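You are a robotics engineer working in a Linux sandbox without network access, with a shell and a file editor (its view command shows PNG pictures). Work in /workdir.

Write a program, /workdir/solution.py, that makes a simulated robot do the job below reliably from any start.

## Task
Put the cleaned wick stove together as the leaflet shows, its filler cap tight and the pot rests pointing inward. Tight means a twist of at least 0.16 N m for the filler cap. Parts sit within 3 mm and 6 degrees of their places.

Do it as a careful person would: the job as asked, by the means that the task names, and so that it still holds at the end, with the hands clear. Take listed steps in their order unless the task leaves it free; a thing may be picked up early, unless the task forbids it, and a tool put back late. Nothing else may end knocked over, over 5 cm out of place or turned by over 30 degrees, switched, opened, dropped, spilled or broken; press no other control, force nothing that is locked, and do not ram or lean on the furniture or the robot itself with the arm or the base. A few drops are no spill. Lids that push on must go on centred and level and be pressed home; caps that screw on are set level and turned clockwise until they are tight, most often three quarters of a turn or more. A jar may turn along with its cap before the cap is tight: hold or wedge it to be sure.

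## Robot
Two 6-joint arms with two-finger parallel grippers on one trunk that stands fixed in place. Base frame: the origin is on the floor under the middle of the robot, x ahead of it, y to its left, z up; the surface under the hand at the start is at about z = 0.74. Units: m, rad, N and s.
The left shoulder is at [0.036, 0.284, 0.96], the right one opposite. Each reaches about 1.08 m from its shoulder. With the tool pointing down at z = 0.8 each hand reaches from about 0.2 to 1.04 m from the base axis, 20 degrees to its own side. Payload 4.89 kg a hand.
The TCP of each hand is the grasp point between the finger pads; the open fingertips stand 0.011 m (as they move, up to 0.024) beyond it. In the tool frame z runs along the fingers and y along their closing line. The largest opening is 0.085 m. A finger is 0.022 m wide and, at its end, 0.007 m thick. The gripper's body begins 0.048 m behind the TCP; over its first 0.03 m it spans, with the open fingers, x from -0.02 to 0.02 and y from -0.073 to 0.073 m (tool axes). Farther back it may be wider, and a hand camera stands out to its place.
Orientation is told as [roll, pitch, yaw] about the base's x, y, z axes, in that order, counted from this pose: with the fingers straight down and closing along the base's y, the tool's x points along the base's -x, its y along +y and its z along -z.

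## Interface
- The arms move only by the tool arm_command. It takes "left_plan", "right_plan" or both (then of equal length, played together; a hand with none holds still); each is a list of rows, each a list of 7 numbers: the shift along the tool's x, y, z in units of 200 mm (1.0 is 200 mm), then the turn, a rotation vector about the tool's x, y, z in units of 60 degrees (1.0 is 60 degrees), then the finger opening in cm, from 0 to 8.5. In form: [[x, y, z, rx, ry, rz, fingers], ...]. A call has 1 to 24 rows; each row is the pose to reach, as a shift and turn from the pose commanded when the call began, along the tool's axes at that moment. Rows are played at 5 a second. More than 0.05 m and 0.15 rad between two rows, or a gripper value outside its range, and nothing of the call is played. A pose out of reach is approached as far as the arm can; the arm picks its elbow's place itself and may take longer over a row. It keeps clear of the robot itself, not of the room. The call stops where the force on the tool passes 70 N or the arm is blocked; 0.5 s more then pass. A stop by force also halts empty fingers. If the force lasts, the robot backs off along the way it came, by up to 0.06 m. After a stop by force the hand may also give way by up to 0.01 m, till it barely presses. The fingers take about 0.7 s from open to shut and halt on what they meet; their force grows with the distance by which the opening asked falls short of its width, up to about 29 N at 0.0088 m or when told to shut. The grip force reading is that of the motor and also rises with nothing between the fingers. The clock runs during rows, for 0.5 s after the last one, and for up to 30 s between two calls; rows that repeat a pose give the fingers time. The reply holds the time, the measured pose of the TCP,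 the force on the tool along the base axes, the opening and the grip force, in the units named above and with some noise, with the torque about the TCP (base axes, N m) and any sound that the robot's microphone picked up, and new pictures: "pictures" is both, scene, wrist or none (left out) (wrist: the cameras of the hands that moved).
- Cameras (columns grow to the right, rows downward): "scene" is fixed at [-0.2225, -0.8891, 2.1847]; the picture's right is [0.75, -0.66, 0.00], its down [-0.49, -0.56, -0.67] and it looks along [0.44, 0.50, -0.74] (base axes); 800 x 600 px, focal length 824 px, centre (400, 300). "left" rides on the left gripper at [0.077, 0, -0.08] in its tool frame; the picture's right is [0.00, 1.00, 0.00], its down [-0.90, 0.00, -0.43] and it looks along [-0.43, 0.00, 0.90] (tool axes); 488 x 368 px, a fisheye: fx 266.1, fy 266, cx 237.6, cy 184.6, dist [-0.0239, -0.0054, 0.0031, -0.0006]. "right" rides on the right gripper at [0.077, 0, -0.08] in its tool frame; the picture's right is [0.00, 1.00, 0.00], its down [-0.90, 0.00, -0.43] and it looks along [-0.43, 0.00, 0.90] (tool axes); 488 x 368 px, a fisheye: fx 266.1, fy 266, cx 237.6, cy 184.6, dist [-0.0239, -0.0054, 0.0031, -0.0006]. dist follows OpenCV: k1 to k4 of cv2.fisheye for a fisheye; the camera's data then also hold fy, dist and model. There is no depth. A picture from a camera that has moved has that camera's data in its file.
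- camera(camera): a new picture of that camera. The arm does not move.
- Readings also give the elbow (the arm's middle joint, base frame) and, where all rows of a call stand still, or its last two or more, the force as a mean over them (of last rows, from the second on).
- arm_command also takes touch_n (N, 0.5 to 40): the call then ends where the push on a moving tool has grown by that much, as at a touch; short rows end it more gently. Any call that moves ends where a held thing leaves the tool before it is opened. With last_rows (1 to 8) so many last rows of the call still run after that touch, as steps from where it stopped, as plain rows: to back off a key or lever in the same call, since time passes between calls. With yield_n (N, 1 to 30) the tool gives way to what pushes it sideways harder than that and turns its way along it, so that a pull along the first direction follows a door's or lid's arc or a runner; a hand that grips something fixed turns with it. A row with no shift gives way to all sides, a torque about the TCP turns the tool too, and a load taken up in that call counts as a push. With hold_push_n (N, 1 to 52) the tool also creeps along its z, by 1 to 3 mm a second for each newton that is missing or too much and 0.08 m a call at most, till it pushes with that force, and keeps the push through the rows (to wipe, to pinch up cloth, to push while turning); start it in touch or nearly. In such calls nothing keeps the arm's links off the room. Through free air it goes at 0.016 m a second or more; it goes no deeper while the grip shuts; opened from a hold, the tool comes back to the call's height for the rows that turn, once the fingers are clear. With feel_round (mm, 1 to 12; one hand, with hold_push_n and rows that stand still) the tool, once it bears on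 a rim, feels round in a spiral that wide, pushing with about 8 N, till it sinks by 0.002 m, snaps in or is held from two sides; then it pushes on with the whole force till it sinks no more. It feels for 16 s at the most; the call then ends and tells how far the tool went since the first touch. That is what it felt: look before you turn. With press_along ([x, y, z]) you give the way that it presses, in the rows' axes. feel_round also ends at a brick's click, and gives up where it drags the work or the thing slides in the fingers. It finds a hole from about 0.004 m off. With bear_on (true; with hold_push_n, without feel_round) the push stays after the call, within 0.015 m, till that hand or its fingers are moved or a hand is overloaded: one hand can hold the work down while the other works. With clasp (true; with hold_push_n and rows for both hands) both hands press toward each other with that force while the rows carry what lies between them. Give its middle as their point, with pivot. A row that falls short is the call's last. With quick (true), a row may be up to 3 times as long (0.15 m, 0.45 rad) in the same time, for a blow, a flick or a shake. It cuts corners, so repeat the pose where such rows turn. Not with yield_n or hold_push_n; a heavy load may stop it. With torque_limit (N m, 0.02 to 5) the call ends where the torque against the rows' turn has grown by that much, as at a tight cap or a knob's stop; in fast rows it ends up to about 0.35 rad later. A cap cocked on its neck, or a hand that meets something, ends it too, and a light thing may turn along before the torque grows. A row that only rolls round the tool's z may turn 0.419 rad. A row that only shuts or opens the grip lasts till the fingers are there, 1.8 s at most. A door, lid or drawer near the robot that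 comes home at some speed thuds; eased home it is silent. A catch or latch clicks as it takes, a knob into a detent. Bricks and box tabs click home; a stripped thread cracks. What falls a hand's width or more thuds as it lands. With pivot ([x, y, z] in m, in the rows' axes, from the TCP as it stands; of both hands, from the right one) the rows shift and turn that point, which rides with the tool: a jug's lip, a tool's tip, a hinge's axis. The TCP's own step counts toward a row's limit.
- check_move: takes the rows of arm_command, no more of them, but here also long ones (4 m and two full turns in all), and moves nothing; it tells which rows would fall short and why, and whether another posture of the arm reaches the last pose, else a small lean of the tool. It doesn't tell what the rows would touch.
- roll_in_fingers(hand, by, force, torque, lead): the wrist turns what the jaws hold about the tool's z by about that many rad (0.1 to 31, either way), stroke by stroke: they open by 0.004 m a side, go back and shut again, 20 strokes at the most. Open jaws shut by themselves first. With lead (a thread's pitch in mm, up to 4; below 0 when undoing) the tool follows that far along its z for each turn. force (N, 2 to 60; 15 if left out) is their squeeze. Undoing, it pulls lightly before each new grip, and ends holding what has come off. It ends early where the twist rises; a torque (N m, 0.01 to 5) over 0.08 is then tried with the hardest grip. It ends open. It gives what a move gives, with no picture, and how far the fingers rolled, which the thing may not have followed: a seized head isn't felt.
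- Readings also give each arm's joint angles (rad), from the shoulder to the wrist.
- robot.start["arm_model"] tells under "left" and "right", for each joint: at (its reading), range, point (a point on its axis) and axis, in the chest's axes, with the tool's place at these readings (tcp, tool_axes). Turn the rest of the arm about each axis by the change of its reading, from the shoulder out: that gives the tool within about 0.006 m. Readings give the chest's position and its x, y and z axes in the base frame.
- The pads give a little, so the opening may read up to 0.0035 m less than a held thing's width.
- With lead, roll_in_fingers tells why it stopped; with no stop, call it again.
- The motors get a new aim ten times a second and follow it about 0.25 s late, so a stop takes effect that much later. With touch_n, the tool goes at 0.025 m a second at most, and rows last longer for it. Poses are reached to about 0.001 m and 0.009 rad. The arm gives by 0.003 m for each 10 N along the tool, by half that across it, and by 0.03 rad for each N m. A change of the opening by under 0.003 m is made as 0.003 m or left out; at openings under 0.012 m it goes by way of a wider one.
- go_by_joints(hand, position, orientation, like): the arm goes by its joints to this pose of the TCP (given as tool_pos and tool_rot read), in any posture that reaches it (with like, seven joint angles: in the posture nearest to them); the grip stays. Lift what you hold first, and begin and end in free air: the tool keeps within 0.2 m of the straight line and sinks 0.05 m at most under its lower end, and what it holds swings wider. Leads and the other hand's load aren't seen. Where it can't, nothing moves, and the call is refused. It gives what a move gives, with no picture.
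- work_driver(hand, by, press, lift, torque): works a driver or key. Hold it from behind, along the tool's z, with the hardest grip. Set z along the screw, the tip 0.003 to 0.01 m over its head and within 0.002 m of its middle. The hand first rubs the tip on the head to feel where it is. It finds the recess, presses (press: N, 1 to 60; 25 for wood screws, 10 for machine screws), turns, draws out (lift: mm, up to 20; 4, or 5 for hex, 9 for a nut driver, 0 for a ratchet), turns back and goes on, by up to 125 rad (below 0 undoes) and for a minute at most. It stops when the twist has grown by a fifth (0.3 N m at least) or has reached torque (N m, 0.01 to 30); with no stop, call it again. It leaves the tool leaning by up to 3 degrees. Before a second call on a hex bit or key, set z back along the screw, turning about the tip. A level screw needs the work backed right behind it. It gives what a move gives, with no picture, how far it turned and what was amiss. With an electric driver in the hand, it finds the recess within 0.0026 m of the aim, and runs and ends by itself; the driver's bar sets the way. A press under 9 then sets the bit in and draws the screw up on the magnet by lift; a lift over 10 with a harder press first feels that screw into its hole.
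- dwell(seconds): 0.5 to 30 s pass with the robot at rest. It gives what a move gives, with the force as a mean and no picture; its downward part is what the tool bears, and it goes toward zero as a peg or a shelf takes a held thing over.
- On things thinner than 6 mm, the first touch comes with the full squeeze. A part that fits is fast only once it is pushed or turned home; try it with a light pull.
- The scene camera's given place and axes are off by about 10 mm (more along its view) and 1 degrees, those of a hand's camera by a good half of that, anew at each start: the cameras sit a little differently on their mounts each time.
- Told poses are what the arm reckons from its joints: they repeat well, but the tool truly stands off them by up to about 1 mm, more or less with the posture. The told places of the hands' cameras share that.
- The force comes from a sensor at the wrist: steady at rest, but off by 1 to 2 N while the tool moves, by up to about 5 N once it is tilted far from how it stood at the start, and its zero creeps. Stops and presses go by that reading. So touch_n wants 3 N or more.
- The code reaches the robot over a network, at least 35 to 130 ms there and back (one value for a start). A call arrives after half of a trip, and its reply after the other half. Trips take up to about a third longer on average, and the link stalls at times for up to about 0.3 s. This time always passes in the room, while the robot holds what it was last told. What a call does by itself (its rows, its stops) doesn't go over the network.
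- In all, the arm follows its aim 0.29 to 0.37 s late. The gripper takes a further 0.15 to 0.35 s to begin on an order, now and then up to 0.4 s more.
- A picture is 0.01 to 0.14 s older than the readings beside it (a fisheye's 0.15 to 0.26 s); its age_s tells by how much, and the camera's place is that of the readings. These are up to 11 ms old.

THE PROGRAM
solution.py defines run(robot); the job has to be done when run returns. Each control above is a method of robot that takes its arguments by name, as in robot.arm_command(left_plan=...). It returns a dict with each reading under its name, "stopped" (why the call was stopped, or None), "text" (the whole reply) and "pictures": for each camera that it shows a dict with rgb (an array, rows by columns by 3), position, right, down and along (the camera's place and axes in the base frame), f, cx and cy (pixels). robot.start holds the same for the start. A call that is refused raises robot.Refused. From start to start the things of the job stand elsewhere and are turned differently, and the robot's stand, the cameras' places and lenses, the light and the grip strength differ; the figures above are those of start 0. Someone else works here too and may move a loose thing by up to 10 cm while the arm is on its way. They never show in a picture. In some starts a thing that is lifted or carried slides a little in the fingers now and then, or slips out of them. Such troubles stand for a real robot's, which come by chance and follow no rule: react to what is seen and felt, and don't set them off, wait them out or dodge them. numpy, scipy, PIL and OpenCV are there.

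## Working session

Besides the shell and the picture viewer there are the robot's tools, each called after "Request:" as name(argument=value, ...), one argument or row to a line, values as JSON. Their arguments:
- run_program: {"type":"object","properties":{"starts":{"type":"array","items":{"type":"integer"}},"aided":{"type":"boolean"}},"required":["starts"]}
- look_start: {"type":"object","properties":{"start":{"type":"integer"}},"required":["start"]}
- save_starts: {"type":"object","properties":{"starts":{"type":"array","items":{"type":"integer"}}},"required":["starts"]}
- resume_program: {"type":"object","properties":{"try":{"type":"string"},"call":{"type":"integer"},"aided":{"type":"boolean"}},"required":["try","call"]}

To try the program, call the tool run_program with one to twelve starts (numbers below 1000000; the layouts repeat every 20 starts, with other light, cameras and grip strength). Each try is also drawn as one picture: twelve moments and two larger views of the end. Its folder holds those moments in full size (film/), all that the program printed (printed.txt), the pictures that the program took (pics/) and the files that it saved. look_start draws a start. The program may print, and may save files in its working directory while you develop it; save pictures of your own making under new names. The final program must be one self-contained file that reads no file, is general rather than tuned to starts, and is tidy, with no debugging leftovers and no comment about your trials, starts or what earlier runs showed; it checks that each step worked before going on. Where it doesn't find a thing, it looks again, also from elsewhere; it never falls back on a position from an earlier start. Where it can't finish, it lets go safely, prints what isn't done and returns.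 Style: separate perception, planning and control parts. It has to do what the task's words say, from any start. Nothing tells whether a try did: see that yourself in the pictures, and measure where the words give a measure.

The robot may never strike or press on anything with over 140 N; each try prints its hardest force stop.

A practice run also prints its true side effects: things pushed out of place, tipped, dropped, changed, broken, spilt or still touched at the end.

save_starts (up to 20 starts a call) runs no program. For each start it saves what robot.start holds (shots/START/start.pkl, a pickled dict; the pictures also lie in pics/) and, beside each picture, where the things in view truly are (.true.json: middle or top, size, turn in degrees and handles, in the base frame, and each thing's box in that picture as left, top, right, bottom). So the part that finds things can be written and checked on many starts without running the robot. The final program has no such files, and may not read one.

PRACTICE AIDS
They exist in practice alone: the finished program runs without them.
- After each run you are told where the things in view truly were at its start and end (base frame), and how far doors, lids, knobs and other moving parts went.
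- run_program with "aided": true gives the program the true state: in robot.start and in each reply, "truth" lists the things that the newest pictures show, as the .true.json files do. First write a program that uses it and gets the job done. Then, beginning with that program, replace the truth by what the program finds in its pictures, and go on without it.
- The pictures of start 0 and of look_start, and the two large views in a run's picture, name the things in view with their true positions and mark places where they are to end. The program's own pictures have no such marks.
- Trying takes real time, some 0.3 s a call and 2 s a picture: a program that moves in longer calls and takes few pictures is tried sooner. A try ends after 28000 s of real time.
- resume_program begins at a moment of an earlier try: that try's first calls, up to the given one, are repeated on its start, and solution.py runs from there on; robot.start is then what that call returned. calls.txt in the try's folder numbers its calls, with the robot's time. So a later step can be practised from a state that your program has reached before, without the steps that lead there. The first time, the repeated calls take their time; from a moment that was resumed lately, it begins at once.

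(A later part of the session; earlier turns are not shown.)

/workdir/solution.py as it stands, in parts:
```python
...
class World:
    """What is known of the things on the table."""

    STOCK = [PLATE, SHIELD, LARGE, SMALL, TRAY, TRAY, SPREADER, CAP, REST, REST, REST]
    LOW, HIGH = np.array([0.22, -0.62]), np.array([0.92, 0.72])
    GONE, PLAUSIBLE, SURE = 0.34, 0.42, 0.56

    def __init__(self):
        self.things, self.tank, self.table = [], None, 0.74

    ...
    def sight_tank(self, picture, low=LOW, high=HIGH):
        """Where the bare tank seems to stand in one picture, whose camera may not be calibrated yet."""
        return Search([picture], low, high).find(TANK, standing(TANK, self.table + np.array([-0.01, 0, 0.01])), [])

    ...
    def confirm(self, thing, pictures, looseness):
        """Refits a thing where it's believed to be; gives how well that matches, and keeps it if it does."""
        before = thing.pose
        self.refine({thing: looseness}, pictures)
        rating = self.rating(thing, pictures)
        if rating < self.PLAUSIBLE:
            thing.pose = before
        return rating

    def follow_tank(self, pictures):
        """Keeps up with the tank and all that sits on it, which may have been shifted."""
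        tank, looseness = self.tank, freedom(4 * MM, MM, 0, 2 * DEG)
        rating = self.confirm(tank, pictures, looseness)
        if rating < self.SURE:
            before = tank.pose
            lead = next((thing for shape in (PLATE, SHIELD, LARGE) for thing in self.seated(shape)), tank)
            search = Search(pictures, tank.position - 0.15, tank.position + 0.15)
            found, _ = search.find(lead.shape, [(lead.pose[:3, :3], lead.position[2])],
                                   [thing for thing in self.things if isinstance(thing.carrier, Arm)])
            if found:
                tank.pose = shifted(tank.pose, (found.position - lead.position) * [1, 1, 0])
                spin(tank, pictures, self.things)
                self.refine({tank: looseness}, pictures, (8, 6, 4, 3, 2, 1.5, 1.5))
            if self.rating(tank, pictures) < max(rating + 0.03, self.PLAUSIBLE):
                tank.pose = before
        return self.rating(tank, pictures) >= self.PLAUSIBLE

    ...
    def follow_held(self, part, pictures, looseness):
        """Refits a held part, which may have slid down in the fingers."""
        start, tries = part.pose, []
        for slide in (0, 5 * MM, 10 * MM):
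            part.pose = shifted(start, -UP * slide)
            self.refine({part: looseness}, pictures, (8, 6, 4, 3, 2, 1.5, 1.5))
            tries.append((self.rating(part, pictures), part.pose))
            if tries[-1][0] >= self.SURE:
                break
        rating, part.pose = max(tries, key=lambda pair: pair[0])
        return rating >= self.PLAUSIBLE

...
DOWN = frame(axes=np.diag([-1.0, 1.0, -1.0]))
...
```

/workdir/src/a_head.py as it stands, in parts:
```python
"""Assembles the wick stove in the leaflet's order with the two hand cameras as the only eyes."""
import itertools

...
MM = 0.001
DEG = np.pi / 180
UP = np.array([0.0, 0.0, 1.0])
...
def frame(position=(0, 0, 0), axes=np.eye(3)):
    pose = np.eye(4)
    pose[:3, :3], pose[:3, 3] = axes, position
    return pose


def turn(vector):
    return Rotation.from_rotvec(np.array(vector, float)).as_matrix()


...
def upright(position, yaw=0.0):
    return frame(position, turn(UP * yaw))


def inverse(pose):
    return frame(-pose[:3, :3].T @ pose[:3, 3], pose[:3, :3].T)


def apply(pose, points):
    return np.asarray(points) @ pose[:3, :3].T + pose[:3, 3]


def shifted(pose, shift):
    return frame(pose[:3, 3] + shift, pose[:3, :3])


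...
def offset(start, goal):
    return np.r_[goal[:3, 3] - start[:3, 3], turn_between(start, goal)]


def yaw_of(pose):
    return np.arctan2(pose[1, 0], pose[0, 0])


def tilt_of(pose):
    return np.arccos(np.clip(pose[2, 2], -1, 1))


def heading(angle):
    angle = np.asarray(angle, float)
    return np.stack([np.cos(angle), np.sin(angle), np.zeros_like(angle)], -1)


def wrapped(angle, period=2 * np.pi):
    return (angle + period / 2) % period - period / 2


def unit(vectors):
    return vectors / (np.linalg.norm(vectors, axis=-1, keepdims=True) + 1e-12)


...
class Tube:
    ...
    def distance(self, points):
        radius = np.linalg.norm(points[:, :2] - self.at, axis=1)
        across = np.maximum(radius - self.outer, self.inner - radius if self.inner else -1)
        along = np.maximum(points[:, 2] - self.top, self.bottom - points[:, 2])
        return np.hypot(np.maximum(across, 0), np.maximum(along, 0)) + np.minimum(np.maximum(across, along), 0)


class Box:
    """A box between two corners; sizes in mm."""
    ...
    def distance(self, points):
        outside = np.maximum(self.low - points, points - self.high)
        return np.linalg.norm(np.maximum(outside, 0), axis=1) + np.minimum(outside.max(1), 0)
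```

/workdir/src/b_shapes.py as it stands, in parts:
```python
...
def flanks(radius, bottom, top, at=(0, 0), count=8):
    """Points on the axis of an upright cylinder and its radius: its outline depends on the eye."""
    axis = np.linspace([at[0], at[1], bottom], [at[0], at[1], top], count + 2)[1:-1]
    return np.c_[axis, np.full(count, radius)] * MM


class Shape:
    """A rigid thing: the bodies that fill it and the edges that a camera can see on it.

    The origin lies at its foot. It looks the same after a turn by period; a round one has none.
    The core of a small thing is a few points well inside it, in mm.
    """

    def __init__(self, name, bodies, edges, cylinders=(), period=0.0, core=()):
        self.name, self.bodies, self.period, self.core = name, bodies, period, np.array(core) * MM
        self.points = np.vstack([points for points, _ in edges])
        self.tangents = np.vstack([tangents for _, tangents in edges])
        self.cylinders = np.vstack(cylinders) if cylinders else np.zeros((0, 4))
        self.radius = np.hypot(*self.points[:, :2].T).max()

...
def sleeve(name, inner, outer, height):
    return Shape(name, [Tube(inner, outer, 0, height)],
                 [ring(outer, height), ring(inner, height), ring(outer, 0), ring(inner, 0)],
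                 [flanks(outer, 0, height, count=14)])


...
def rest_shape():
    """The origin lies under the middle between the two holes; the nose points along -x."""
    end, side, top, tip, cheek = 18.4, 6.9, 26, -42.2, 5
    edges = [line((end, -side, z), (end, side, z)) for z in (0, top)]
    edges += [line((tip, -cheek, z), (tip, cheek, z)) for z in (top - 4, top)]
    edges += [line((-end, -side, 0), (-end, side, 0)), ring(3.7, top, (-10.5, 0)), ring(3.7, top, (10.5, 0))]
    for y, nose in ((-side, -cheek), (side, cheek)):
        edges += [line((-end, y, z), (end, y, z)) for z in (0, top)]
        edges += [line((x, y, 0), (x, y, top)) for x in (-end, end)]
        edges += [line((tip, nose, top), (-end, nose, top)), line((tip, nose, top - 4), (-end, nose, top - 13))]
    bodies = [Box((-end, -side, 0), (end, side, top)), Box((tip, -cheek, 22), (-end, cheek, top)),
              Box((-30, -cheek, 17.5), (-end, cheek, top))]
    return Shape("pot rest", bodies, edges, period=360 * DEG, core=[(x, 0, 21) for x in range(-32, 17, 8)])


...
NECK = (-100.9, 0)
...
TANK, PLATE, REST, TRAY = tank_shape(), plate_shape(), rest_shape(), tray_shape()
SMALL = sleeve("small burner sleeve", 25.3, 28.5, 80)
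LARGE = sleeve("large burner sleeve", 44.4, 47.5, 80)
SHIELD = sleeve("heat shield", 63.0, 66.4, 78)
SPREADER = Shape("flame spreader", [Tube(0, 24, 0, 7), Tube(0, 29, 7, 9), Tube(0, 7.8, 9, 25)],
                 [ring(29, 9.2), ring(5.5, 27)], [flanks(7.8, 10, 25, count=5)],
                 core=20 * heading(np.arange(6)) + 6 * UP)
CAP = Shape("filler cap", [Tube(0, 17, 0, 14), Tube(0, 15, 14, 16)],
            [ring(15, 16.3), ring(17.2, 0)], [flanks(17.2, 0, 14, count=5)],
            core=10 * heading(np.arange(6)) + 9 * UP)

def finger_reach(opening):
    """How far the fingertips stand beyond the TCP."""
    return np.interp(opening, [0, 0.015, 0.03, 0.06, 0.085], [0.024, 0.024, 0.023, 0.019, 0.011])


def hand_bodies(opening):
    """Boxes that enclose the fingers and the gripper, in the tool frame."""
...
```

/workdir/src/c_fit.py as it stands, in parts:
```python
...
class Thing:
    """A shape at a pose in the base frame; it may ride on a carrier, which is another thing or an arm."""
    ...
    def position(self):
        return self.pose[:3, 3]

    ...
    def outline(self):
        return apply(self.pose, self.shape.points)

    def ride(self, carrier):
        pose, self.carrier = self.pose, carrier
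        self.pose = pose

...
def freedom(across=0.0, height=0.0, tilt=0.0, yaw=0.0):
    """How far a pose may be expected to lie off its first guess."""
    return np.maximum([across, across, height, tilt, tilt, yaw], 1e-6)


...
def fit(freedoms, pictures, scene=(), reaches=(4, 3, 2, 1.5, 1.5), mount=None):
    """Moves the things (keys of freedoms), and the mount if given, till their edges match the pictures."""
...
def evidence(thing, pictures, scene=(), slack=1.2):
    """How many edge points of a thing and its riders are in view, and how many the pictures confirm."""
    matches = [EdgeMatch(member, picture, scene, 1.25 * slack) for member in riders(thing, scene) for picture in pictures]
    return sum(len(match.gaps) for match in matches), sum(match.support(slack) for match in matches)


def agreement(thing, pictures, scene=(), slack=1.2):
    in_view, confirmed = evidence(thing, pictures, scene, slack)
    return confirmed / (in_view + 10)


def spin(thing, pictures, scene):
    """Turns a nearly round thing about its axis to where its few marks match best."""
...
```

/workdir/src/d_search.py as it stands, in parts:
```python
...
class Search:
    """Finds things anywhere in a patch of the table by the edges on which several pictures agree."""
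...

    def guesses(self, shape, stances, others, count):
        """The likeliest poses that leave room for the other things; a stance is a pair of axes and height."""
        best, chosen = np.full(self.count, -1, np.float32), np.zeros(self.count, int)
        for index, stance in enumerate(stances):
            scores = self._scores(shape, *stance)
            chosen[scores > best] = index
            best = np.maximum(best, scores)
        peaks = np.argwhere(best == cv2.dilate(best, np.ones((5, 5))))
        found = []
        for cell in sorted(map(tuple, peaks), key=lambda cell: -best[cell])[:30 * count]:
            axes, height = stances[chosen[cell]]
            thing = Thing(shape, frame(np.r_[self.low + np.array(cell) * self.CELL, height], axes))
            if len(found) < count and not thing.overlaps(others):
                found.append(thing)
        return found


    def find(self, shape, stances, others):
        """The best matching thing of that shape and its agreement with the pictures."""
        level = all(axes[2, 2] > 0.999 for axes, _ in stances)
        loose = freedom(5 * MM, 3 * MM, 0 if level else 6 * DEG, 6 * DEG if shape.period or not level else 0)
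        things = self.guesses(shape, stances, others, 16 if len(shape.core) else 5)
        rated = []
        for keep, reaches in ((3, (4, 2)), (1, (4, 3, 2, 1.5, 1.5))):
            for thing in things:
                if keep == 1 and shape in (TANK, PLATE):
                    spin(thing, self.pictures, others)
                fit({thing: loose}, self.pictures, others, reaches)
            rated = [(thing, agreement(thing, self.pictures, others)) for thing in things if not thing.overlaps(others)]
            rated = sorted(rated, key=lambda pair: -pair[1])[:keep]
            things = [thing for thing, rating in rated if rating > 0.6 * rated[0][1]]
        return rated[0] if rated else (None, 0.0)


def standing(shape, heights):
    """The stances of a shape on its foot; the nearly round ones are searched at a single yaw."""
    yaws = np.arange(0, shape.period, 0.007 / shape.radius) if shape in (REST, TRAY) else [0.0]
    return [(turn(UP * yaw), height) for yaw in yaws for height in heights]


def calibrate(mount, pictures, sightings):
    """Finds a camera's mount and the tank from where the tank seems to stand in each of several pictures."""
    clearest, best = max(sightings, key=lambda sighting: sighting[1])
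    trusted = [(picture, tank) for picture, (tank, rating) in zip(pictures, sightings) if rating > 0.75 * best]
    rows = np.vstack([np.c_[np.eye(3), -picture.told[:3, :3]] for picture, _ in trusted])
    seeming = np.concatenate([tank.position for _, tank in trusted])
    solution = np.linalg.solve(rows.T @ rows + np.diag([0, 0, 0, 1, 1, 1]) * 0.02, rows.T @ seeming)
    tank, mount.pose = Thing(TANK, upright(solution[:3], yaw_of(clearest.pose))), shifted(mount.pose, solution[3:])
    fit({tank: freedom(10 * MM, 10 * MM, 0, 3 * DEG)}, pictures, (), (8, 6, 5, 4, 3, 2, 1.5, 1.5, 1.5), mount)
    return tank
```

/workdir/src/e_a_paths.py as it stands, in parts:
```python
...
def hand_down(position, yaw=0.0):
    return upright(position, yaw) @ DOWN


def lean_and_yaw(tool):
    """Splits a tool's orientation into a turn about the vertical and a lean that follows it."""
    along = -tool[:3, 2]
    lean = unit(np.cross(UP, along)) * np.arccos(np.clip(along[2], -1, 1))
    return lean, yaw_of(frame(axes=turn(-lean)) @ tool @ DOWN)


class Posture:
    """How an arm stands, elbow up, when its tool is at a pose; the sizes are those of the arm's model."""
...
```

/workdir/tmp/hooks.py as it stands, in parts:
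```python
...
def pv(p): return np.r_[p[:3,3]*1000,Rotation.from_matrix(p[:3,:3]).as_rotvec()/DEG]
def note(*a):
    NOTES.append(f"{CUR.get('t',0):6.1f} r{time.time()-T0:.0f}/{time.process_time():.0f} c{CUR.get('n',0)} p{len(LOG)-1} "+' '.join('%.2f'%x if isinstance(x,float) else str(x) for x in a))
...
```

View /workdir/tmp/a.png

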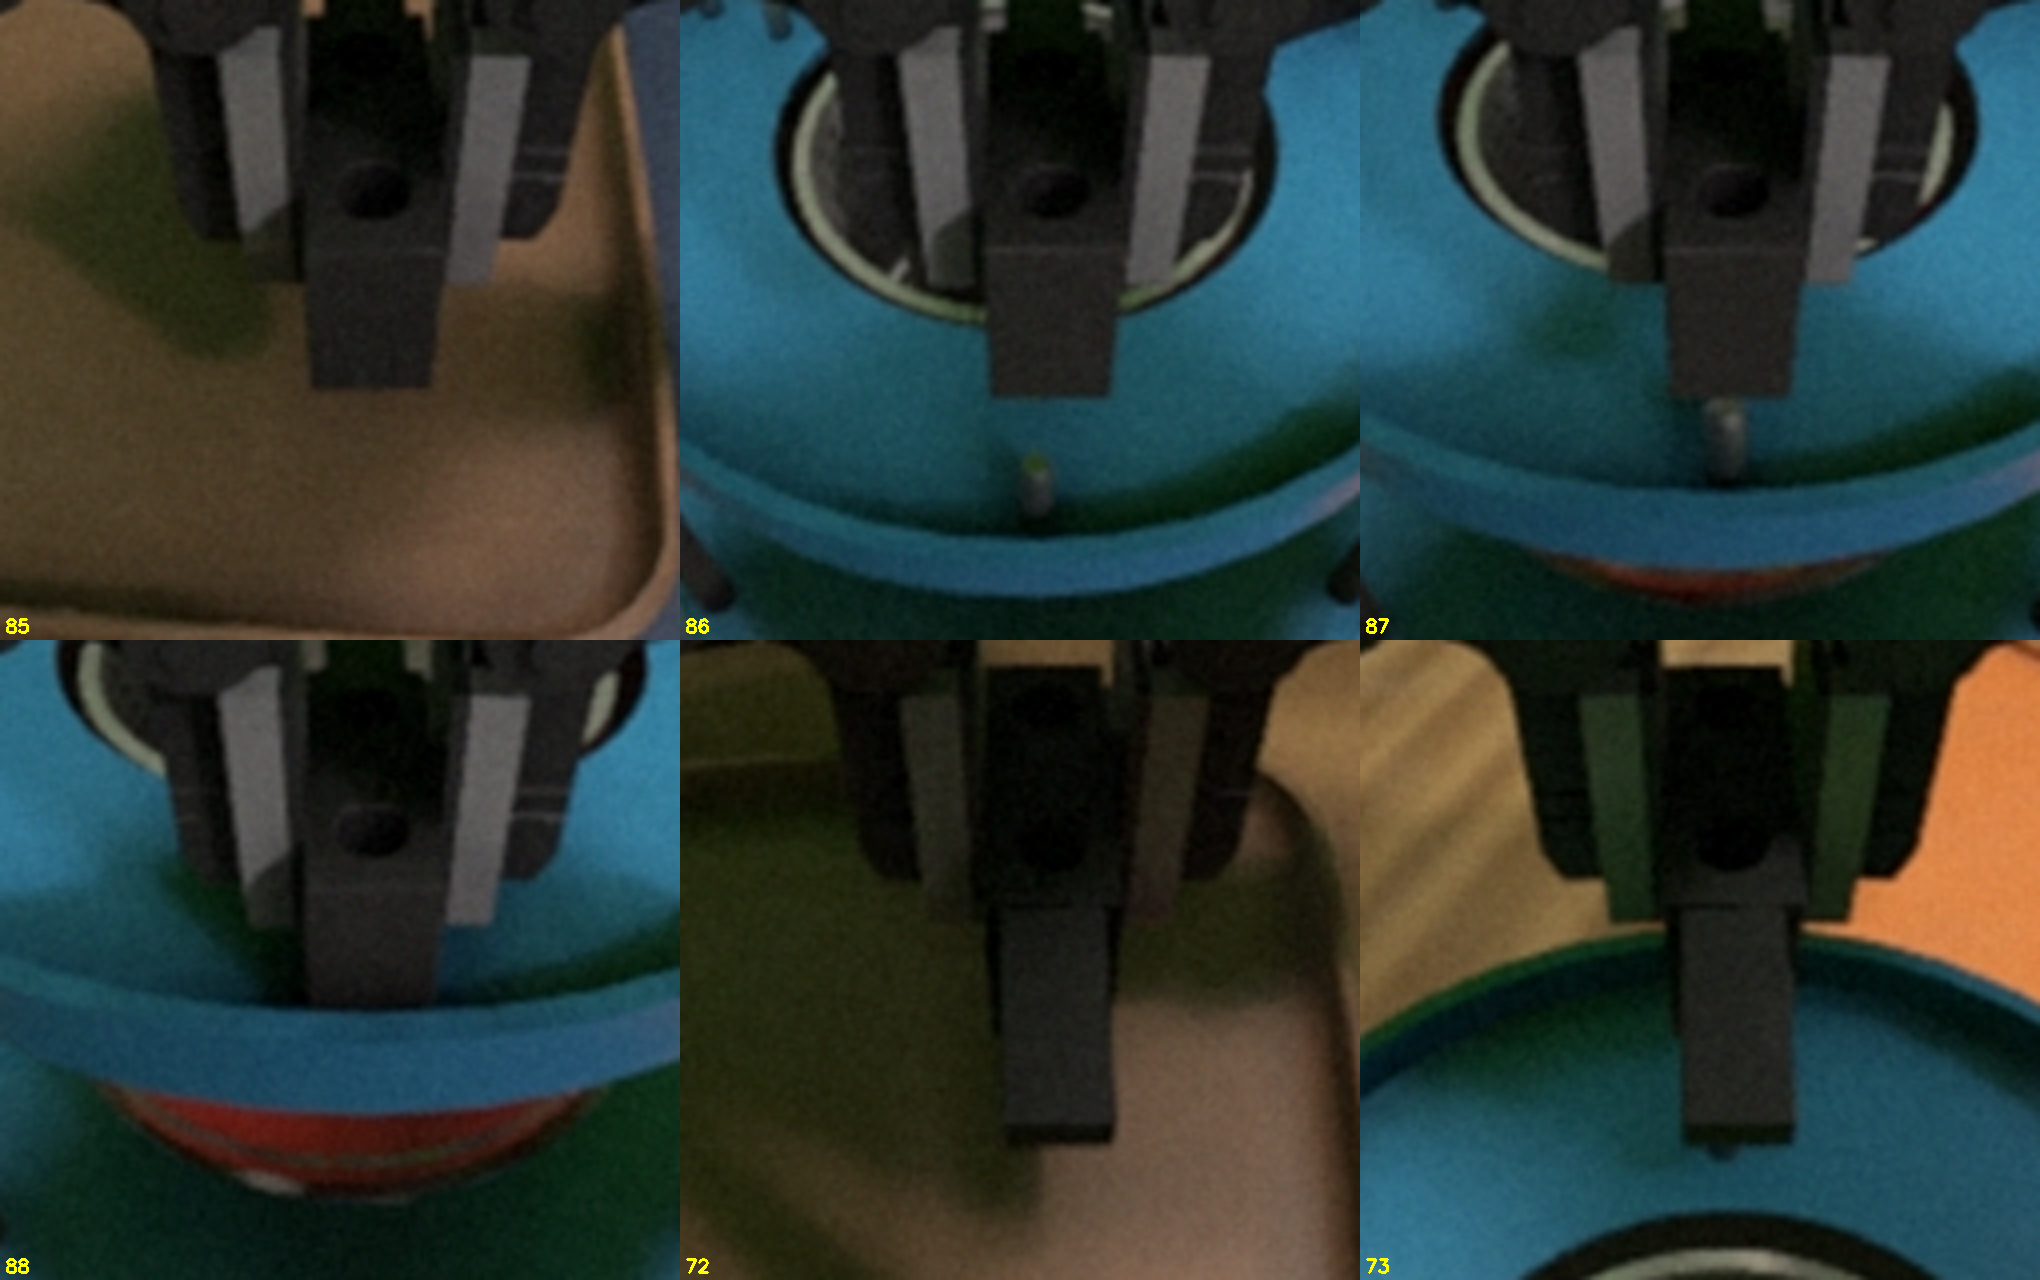

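```bash
cd /workdir; cp -r src src_v1; cat > src/e_b_plan.py <<'E'
# ======================================================================================
# Planning: the steps, their grips and their seats
# ======================================================================================

class Grip:
    """A tool pose in a part's frame. The jaws, in mm, come at the part so wide, hold it and let go of it."""

    def __init__(self, pose, jaws):
        self.pose = pose
        self.opening, self.width, self.release = np.array(jaws) * MM


def from_above(place, yaw, tips, jaws):
    """The grip that has the fingertips at that height once they hold the part; sizes in mm."""
    return Grip(hand_down(np.array([place[0], place[1], tips]) * MM + UP * finger_reach(jaws[1] * MM), yaw), jaws)


def around_axis(tips, jaws):
    return [from_above((0, 0), yaw, tips, jaws) for yaw in np.arange(0, 360, 15) * DEG]


def along_radius(radius, tips, jaws, angles=range(0, 360, 15)):
    return [from_above(radius * heading(angle * DEG), (angle + side) * DEG, tips, jaws)
            for angle in angles for side in (-90, 90)]


def wall_pinches(radius, height):
    return [((0, y, z), (0, 1, 0), (22, 4.6, 16)) for y in (-radius, radius) for z in (9, height - 9)]


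def on_axis(height, yaws=(0,)):
    return [((0, 0, height), yaw) for yaw in yaws]


class Step:
    """One step of the leaflet; sizes in mm and degrees.

    The part goes, in one of the grips, to one of the seats on its base and meets its guide `entry`
    above it. A pinch is a place, a closing line and the jaws by which it can be taken at any slant.
    """

    def __init__(self, shape, base, seats, entry, grips, pinches=()):
        self.shape, self.base, self.entry, self.grips, self.pinches = shape, base, entry * MM, grips, pinches
        self.seats = [upright(np.array(place) * MM, yaw * DEG) for place, yaw in seats]

    def gap(self, seat, pose):
        return (inverse(seat) @ pose)[2, 3]

    def sits(self, seat, pose):
        """Whether a part is all the way down on a seat, and not with one side on its guide."""
        local = inverse(seat) @ pose
        yaw = abs(wrapped(yaw_of(local), self.shape.period)) if self.shape.period else 0.0
        high_side = local[2, 3] + self.shape.radius * np.sin(tilt_of(local))
        return (np.hypot(*local[:2, 3]) < 3 * MM and max(tilt_of(local), yaw) < 5 * DEG
                and -5 * MM < local[2, 3] < 2.8 * MM and high_side < 0.65 * self.entry)


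PEG_ANGLES = (60, 180, 300)
THIN_WALL = (22, 3.9, 8)
CAP_TRAVEL = 5.2 * MM
LEAFLET = [
    Step(CAP, TANK, [((*NECK, 72), 0)], 7, around_axis(2, (50, 34, 42)), [((0, 0, 12), (0, 1, 0), (52, 34, 46))]),
    Step(SMALL, TANK, on_axis(109.7), 9.5, around_axis(48, (75, 57, 68)),
         [((0, 0, z), (0, 1, 0), (78, 57, 72)) for z in (25, 40, 55)]),
    Step(LARGE, TANK, on_axis(109.7), 7.5, along_radius(45.3, 62, THIN_WALL), wall_pinches(45.3, 80)),
    Step(SPREADER, TANK, on_axis(183.8), 7, around_axis(12, (36, 16, 28)), [((0, 0, 8), (0, 1, 0), (76, 58, 72))]),
    Step(SHIELD, TANK, on_axis(109.7), 7.5, along_radius(64.2, 60, THIN_WALL), wall_pinches(64.2, 78)),
    Step(PLATE, TANK, on_axis(192, (0, 120, 240)), 13, along_radius(79.7, 3.3, (52, 38, 48), PEG_ANGLES)),
] + 3 * [
    Step(REST, PLATE, [(73.5 * heading(angle * DEG) + 2 * UP, angle) for angle in PEG_ANGLES], 14,
         [from_above((0, 0), yaw, 8, (30, 14, 26)) for yaw in (0, np.pi)], [((-11.9, 0, 22), (1, 0, 0), (76, 60.6, 72))]),
]


def slanted_grips(part, pinches):
    """Grips with a level closing line that come in at all slants and keep the fingertips off the ground."""
    ground = part.outline[:, 2].min()
    for place, closing, jaws in pinches:
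        level = part.pose[:3, :3] @ closing
        if abs(level[2]) > 0.35:
            continue
        for sign, slant in itertools.product((1, -1), np.arange(-60, 61, 15) * DEG):
            along = turn(level * slant) @ unit(level * level[2] - UP)
            axes = np.column_stack([np.cross(sign * level, along), sign * level, along])
            tips = apply(part.pose, np.array(place) * MM) + 8 * MM * along
            tips[2] = max(tips[2], ground + (1.5 + 11 * abs(axes[2, 0])) * MM)
            yield Grip(inverse(part.pose) @ frame(tips - finger_reach(jaws[1] * MM) * along, axes), jaws)


# ======================================================================================
# Planning: who carries what, and where to
# ======================================================================================

@functools.lru_cache(maxsize=None)
def hand_points(opening):
    """Points all over the fingers, the gripper, its camera and the wrist, in the tool frame."""
    points = []
    for body in hand_bodies(opening) + [Box((19, -24, -115), (104, 24, -64)), Box((-36, -36, -200), (36, 36, -85))]:
        ticks = [np.linspace(low, high, int((high - low) / 0.008) + 2) for low, high in zip(body.low, body.high)]
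        grid = np.array(list(itertools.product(*ticks)))
        points.append(grid[body.distance(grid) > -0.1 * MM])
    return np.vstack(points)


def clearance(points, obstacles):
    """The least distance between the points and the things near them."""
    least = 1.0
    for thing in obstacles:
        near = points[np.linalg.norm(points[:, :2] - thing.position[:2], axis=1) < thing.shape.radius + 0.09]
        if len(near):
            least = min(least, thing.distance(near).min())
    return least


def backed(tool, distance):
    return tool @ frame((0, 0, -distance))


class Transfer:
    """Which hand takes which part by which grip, and where it leaves it: on a seat of its base,
    or else on a free spot of the table, which is given as the tool's pose."""

    def __init__(self, side, part, grip, cost, seat=None, spot=None):
        self.side, self.part, self.grip, self.cost, self.seat, self.spot = side, part, grip, cost, seat, spot


class Planner:
    """Chooses among the ways to do a step; misses are the tool poses at which a part couldn't be taken."""

    CRUISE, APPROACH = 0.24, 0.05
    AWKWARD = 6.0

    def __init__(self, world):
        self.world, self.misses = world, []

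    def aloft(self, tool, load=None):
        """The pose right above the given one at which the hand and its load, in the tool frame, clear everything."""
        points = hand_points(0.05) if load is None else np.vstack([hand_points(0.05), load])
        return shifted(tool, UP * max(self.world.table + self.CRUISE - apply(tool, points)[:, 2].min(), 0))

    def strain(self, side, tool, part, grip):
        """How awkward it is to hold a part at that pose and to carry it aloft there."""
        return strain(side, tool, self.aloft(tool, apply(inverse(grip.pose), part.shape.points)))

    def room(self, tool, opening, part):
        """How near the hand comes to anything but the part, on its way in and out."""
        world, hand = self.world, hand_points(opening)
        ways = [backed(tool, self.APPROACH)] + [tool] * (tilt_of(tool @ DOWN) > 10 * DEG)
        points = np.vstack([apply(tool, hand)] + [apply(way, hand) + UP * lift for way in ways for lift in (0, 0.035, 0.07)])
        body = apply(tool, hand[hand[:, 2] < -0.03])
        behind = world.far_edge + 0.025 + 0.35 * (body[:, 2] - world.table) - body[:, 0]
        return min(clearance(points, world.without(part)), body[:, 2].min() - world.table - 4 * MM, behind.min())

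    def wrist_is_free(self, side, tool):
        joints = Posture(side, tool).joints
        return joints[:, 2].min() > self.world.table + 0.1 and clearance(joints, self.world.things) > 0.07

    def taking(self, part, grip):
        """The cost, for each hand, of taking a part by a grip."""
        tool = part.pose @ grip.pose
        costs = {side: self.strain(side, tool, part, grip) for side in SIDES}
        costs = {side: cost for side, cost in costs.items() if np.isfinite(cost) and self.wrist_is_free(side, tool)}
        room = self.room(tool, grip.opening, part) if costs else -1
        missed = sum(np.linalg.norm(offset(miss, tool) * [40, 40, 40, 2, 2, 2]) < 1 for miss in self.misses)
        return {side: cost + 4 * np.exp(-room / 0.005) + 5 * missed for side, cost in costs.items() if room > -4 * MM}

    def plain_grips(self, step, part):
        return step.grips if tilt_of(part.pose) < 35 * DEG else []

    def direct(self, step):
        """The ways of bringing a part straight to a seat."""
        base = self.world.base_of(step)
        for part in self.world.loose(step.shape):
            for grip in self.plain_grips(step, part):
                seats = self.world.free_seats(step)
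                if not step.shape.period:
                    flips = (0,) if step.shape is CAP else (0, np.pi)
                    seats = [seats[0] @ upright((0, 0, 0), flip - lean_and_yaw(grip.pose)[1]) for flip in flips]
                for (side, cost), seat in itertools.product(self.taking(part, grip).items(), seats):
                    effort = self.strain(side, base.pose @ seat @ grip.pose, part, grip)
                    if np.isfinite(effort):
                        yield Transfer(side, part, grip, cost + effort, seat=seat)

    def detour(self, step):
        """The best way of standing a part that lies toppled, hemmed in or too far off on a handy spot."""
        options = []
        for part in self.world.loose(step.shape):
            slanted = [grip for grip in slanted_grips(part, step.pinches)
                       if part.distance(apply(part.pose @ grip.pose, hand_points(grip.opening))).min() > MM]
            for grip in slanted + self.plain_grips(step, part):
                slant, left_over = self.stand_up(grip.pose)
                slants = np.array([tilt_of(part.pose @ grip.pose @ DOWN), tilt_of(slant @ DOWN)])
                options += [Transfer(side, part, grip, cost + 8 * left_over + 2 * (slants ** 2).sum())
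                            for side, cost in self.taking(part, grip).items()]
        for transfer in sorted(options, key=lambda option: option.cost)[:12]:
            transfer.spot = self.spot(transfer.side, transfer.part, transfer.grip)
            if transfer.spot is not None:
                return transfer
        return None

    def stand_up(self, hold):
        """The tool's orientation that holds a part most nearly on its foot, and the tilt that is left."""
        up = hold[2, :3]
        pitch = np.arctan2(up[0], -up[2])
        pitch = np.clip(pitch, -33 * DEG, 62 * DEG)
        tool = frame(axes=turn([0, -pitch, 0]) @ turn([0, 0, 0])) @ DOWN
        return tool, tilt_of(tool @ inverse(hold))

    def spot(self, side, part, grip):
        """The tool's pose at which it sets a part down on a free spot in front of the tank, or None."""
        world = self.world
        slant, _ = self.stand_up(grip.pose)
        load = apply(inverse(grip.pose), part.shape.points)
        handy = world.tank.position[:2] - [0.2, 0]
        places = itertools.product(np.arange(0.33 + part.shape.radius, 0.75, 0.025), handy[1] + np.arange(-0.45, 0.46, 0.025))
        for place in sorted(places, key=lambda place: np.linalg.norm(place - handy)):
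            if clearance(np.array([[*place, world.table + 0.01]]), world.without(part)) < part.shape.radius + 0.02:
                continue
            for yaw in np.array([0, -1, 1, -2, 2, -3, 3, -4, 4, -5, 5]) * 30 * DEG:
                tool = upright((0, 0, 0), yaw) @ slant
                points = apply(tool, load)
                tool = shifted(tool, np.r_[place - points[:, :2].mean(0), world.table - points[:, 2].min()])
                if (np.isfinite(self.strain(side, tool, part, grip)) and self.wrist_is_free(side, tool)
                        and min(self.room(tool, grip.opening, part), clearance(apply(tool, load), world.without(part))) > 0.012):
                    return tool
        return None

    def plan(self, step):
        """The next transfer toward getting the step done, or None."""
        best = min(self.direct(step), key=lambda transfer: transfer.cost, default=None)
        if best and best.cost < self.AWKWARD:
            return best
        detour = self.detour(step)
        return detour if detour and (not best or detour.cost < best.cost - 2) else best


E
cat > src/d_world.py <<'E'
def slightly(thing):
    """The freedom of a thing that should still lie where it was seen."""
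    turnable = thing.shape.period or tilt_of(thing.pose) > 20 * DEG
    return freedom(3 * MM, MM, DEG * (thing.shape is not TRAY), 2 * DEG * bool(turnable))


class World:
    """What is known of the things on the table."""

    STOCK = [PLATE, SHIELD, LARGE, SMALL, TRAY, TRAY, SPREADER, CAP, REST, REST, REST]
    LOW, HIGH = np.array([0.22, -0.62]), np.array([0.92, 0.72])
    GONE, PLAUSIBLE, SURE = 0.34, 0.42, 0.56

    def __init__(self):
        self.things, self.tank, self.table = [], None, 0.74

    # ---- what is believed ----

    def loose(self, shape):
        return [thing for thing in self.things if thing.shape is shape and not thing.carrier]

    def seated(self, shape):
        return [thing for thing in self.things if thing.shape is shape and isinstance(thing.carrier, Thing)]

    def without(self, part):
        return [thing for thing in self.things if thing is not part]

    def missing(self):
        shapes = list(self.STOCK)
        for thing in self.things:
            if thing.shape in shapes:
                shapes.remove(thing.shape)
        return shapes

    def base_of(self, step):
        return self.tank if step.base is TANK else self.seated(step.base)[0]

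    def free_seats(self, step):
        return [seat for seat in step.seats
                if all(np.linalg.norm(thing.local[:3, 3] - seat[:3, 3]) > 0.02 for thing in self.seated(step.shape))]

    @property
    def far_edge(self):
        """Where the work ends; the leaflet stands behind that."""
        return 0.135 + max(thing.position[0] for thing in self.loose(TRAY) + [self.tank])

    # ---- matching it with pictures ----

    def rating(self, thing, pictures):
        return agreement(thing, pictures, self.things)

    def refine(self, freedoms, pictures, reaches=(6, 4, 3, 2, 1.5, 1.5)):
        fit(freedoms, pictures, self.things, reaches)

    def confirm(self, thing, pictures, looseness):
        """Refits a thing where it's believed to be; gives how well that matches, and keeps it if it does."""
        before = thing.pose
        self.refine({thing: looseness}, pictures)
        rating = self.rating(thing, pictures)
        if rating < self.GONE:
            thing.pose = before
        return rating

    def sight_tank(self, picture, low=LOW, high=HIGH):
        """Where the bare tank seems to stand in one picture, whose camera may not be calibrated yet."""
        return Search([picture], low, high).find(TANK, stances(TANK, self.table + np.array([-0.01, 0, 0.01])), [])

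    def set_tank(self, tank):
        if not self.tank:
            self.tank = tank
            self.things.append(tank)
        self.tank.pose, self.table = tank.pose, tank.position[2]

    def follow_tank(self, pictures):
        """Keeps up with the tank and all that sits on it, which may have been shifted."""
        tank, start, looseness = self.tank, self.tank.pose, freedom(4 * MM, MM, 0, 2 * DEG)
        self.refine({tank: looseness}, pictures)
        tries = [(self.rating(tank, pictures), tank.pose)]
        if tries[0][0] < self.SURE:
            tank.pose = start
            lead = next((thing for shape in (PLATE, SHIELD, LARGE) for thing in self.seated(shape)), tank)
            search = Search(pictures, tank.position - 0.15, tank.position + 0.15)
            found, _ = search.find(lead.shape, [(lead.pose[:3, :3], lead.position[2])], [])
            tank.pose = shifted(start, (found.position - lead.position) * [1, 1, 0])
            spin(tank, pictures, self.things)
            self.refine({tank: looseness}, pictures, (8, 6, 4, 3, 2, 1.5, 1.5))
            if np.linalg.norm(tank.position - start[:3, 3]) < 0.15 and abs(tank.position[2] - self.table) < 4 * MM:
                tries.append((self.rating(tank, pictures) - 0.04, tank.pose))
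        rating, pose = max(tries, key=lambda pair: pair[0])
        tank.pose = pose if rating >= self.PLAUSIBLE else start
        return rating >= self.PLAUSIBLE

    def follow_tank_if_seen(self, pictures):
        return evidence(self.tank, pictures, self.things)[0] < 300 or self.follow_tank(pictures)

    def follow_held(self, part, pictures):
        """Refits a held part, which may have slid down in the fingers."""
        start, tries = part.pose, []
        looseness = freedom(3 * MM, 5 * MM, 4 * DEG, 3 * DEG * bool(part.shape.period or tilt_of(start) > 20 * DEG))
        for slide in (0, 5 * MM, 10 * MM):
            part.pose = shifted(start, -UP * slide)
            self.refine({part: looseness}, pictures, (8, 6, 4, 3, 2, 1.5, 1.5))
            tries.append((self.rating(part, pictures) - 0.02 * bool(slide), part.pose))
            if tries[-1][0] >= self.SURE:
                break
        rating, pose = max(tries, key=lambda pair: pair[0])
        part.pose = pose if rating >= self.GONE else start
        return rating >= self.GONE

    def forget_moved(self, pictures, bar=GONE):
        """Drops the loose things that should show well in the pictures but don't; tells if a part was among them."""
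        gone = [thing for thing in self.without(self.tank) if not thing.carrier
                and evidence(thing, pictures, self.things)[0] > 0.4 * len(thing.shape.points)
                and self.confirm(thing, pictures, slightly(thing)) < bar]
        self.things = [thing for thing in self.things if thing not in gone]
        return any(thing.shape is not TRAY for thing in gone)

    def find_on_seat(self, step, pictures):
        """The part on or just above a free seat, if the pictures are explained better with it than without."""
        def explained(scene):
            in_view, confirmed = evidence(self.tank, pictures, scene)
            return confirmed - self.GONE * in_view

        base, best = self.base_of(step), (None, 0.0)
        for seat, height in itertools.product(self.free_seats(step), (0, step.entry)):
            part = Thing(step.shape, shifted(base.pose @ seat, UP * height))
            self.refine({part: freedom(3 * MM, 4 * MM, 4 * DEG, 3 * DEG * bool(step.shape.period))}, pictures)
            part.ride(base)
            if explained(self.things + [part]) > explained(self.things):
                best = max(best, (part, self.rating(part, pictures)), key=lambda pair: pair[1])
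            part.ride(None)
        return best

    def find_missing(self, pictures, low, high, step=None):
        """Looks for the things that aren't known; for the part of the given step also where it may have fallen."""
        search = Search(pictures, np.maximum(low, self.LOW), np.minimum(high, self.HIGH))
        for shape in self.missing():
            ground = [self.table + 2 * MM * (shape is not TRAY)]
            finds = [search.find(shape, stances(shape, ground), self.things)]
            if step and shape is step.shape and finds[0][1] < self.SURE + 0.06:
                finds.append(self.find_on_seat(step, pictures))
                finds += [search.find(shape, stances(shape, ground, tilt), self.things) for tilt in shape.falls]
            note("finds", shape.name, *[f"{pv(t.pose)} {r:.2f}" for t, r in finds if t])
            thing, rating = max(finds, key=lambda pair: pair[1])
            if rating >= self.PLAUSIBLE:
                self.things.append(thing)


E
python3 - <<'E'
p='/workdir/src/d_search.py'; s=open(p).read()
a=s.index("def standing("); b=s.index("def calibrate(")
s=s[:a]+'''def stances(shape, grounds, tilt=(0, 0, 0)):
    """Axes and heights of a shape that lies on each ground at that tilt; what looks nearly round takes one yaw."""
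    axes = turn(np.array(tilt) * DEG)
    points = shape.points @ axes.T
    yaws = np.arange(0, np.pi * (1 if shape is TRAY else 2), 0.007 / np.hypot(*points[:, :2].T).max())
    if shape not in (REST, TRAY) and abs(axes[2, 2]) > 0.99:
        yaws = [0.0]
    sunk = points[:, 2].min() if any(tilt) else 0.0
    return [(turn(UP * yaw) @ axes, ground - sunk) for yaw in yaws for ground in grounds]


'''+s[b:]
s=s.replace("        return found\n\n\n    def find","        return found\n\n    def find")
s=s.replace("def guesses(self, shape, stances,","def guesses(self, shape, choices,").replace("enumerate(stances)","enumerate(choices)").replace("= stances[chosen","= choices[chosen").replace("def find(self, shape, stances,","def find(self, shape, choices,").replace("for axes, _ in stances)","for axes, _ in choices)").replace("self.guesses(shape, stances,","self.guesses(shape, choices,")
s=s.replace("a stance is a pair of axes and height","a choice is a pair of axes and height")
open(p,'w').write(s)
p='/workdir/src/b_shapes.py'; s=open(p).read()
s=s.replace("""    The core of a small thing is a few points well inside it, in mm.
""","""    The core of a small thing is a few points well inside it, in mm. Its falls are the other
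    ways in which it can lie, as rotation vectors in degrees.
""").replace("period=0.0, core=()):","period=0.0, core=(), falls=()):").replace("""        self.name, self.bodies, self.period, self.core = name, bodies, period, np.array(core) * MM
""","""        self.name, self.bodies, self.period = name, bodies, period
        self.core, self.falls = np.array(core) * MM, falls
""").replace("[flanks(outer, 0, height, count=14)])","[flanks(outer, 0, height, count=14)], falls=[(0, 90, 0)])")
s=s.replace("core=[(x, 0, 21) for x in range(-32, 17, 8)])","core=[(x, 0, 21) for x in range(-32, 17, 8)],\n                 falls=[(90, 0, 0), (-90, 0, 0), (180, 0, 0)])")
s=s.replace("+ 6 * UP)","+ 6 * UP, falls=[(0, 143, 0)])").replace("+ 9 * UP)","+ 9 * UP, falls=[(0, 90, 0)])")
open(p,'w').write(s)
p='/workdir/src/a_head.py'; s=open(p).read()
s=s.replace("import itertools","import functools\nimport itertools")
open(p,'w').write(s)
E
```

```text
(no output)
```

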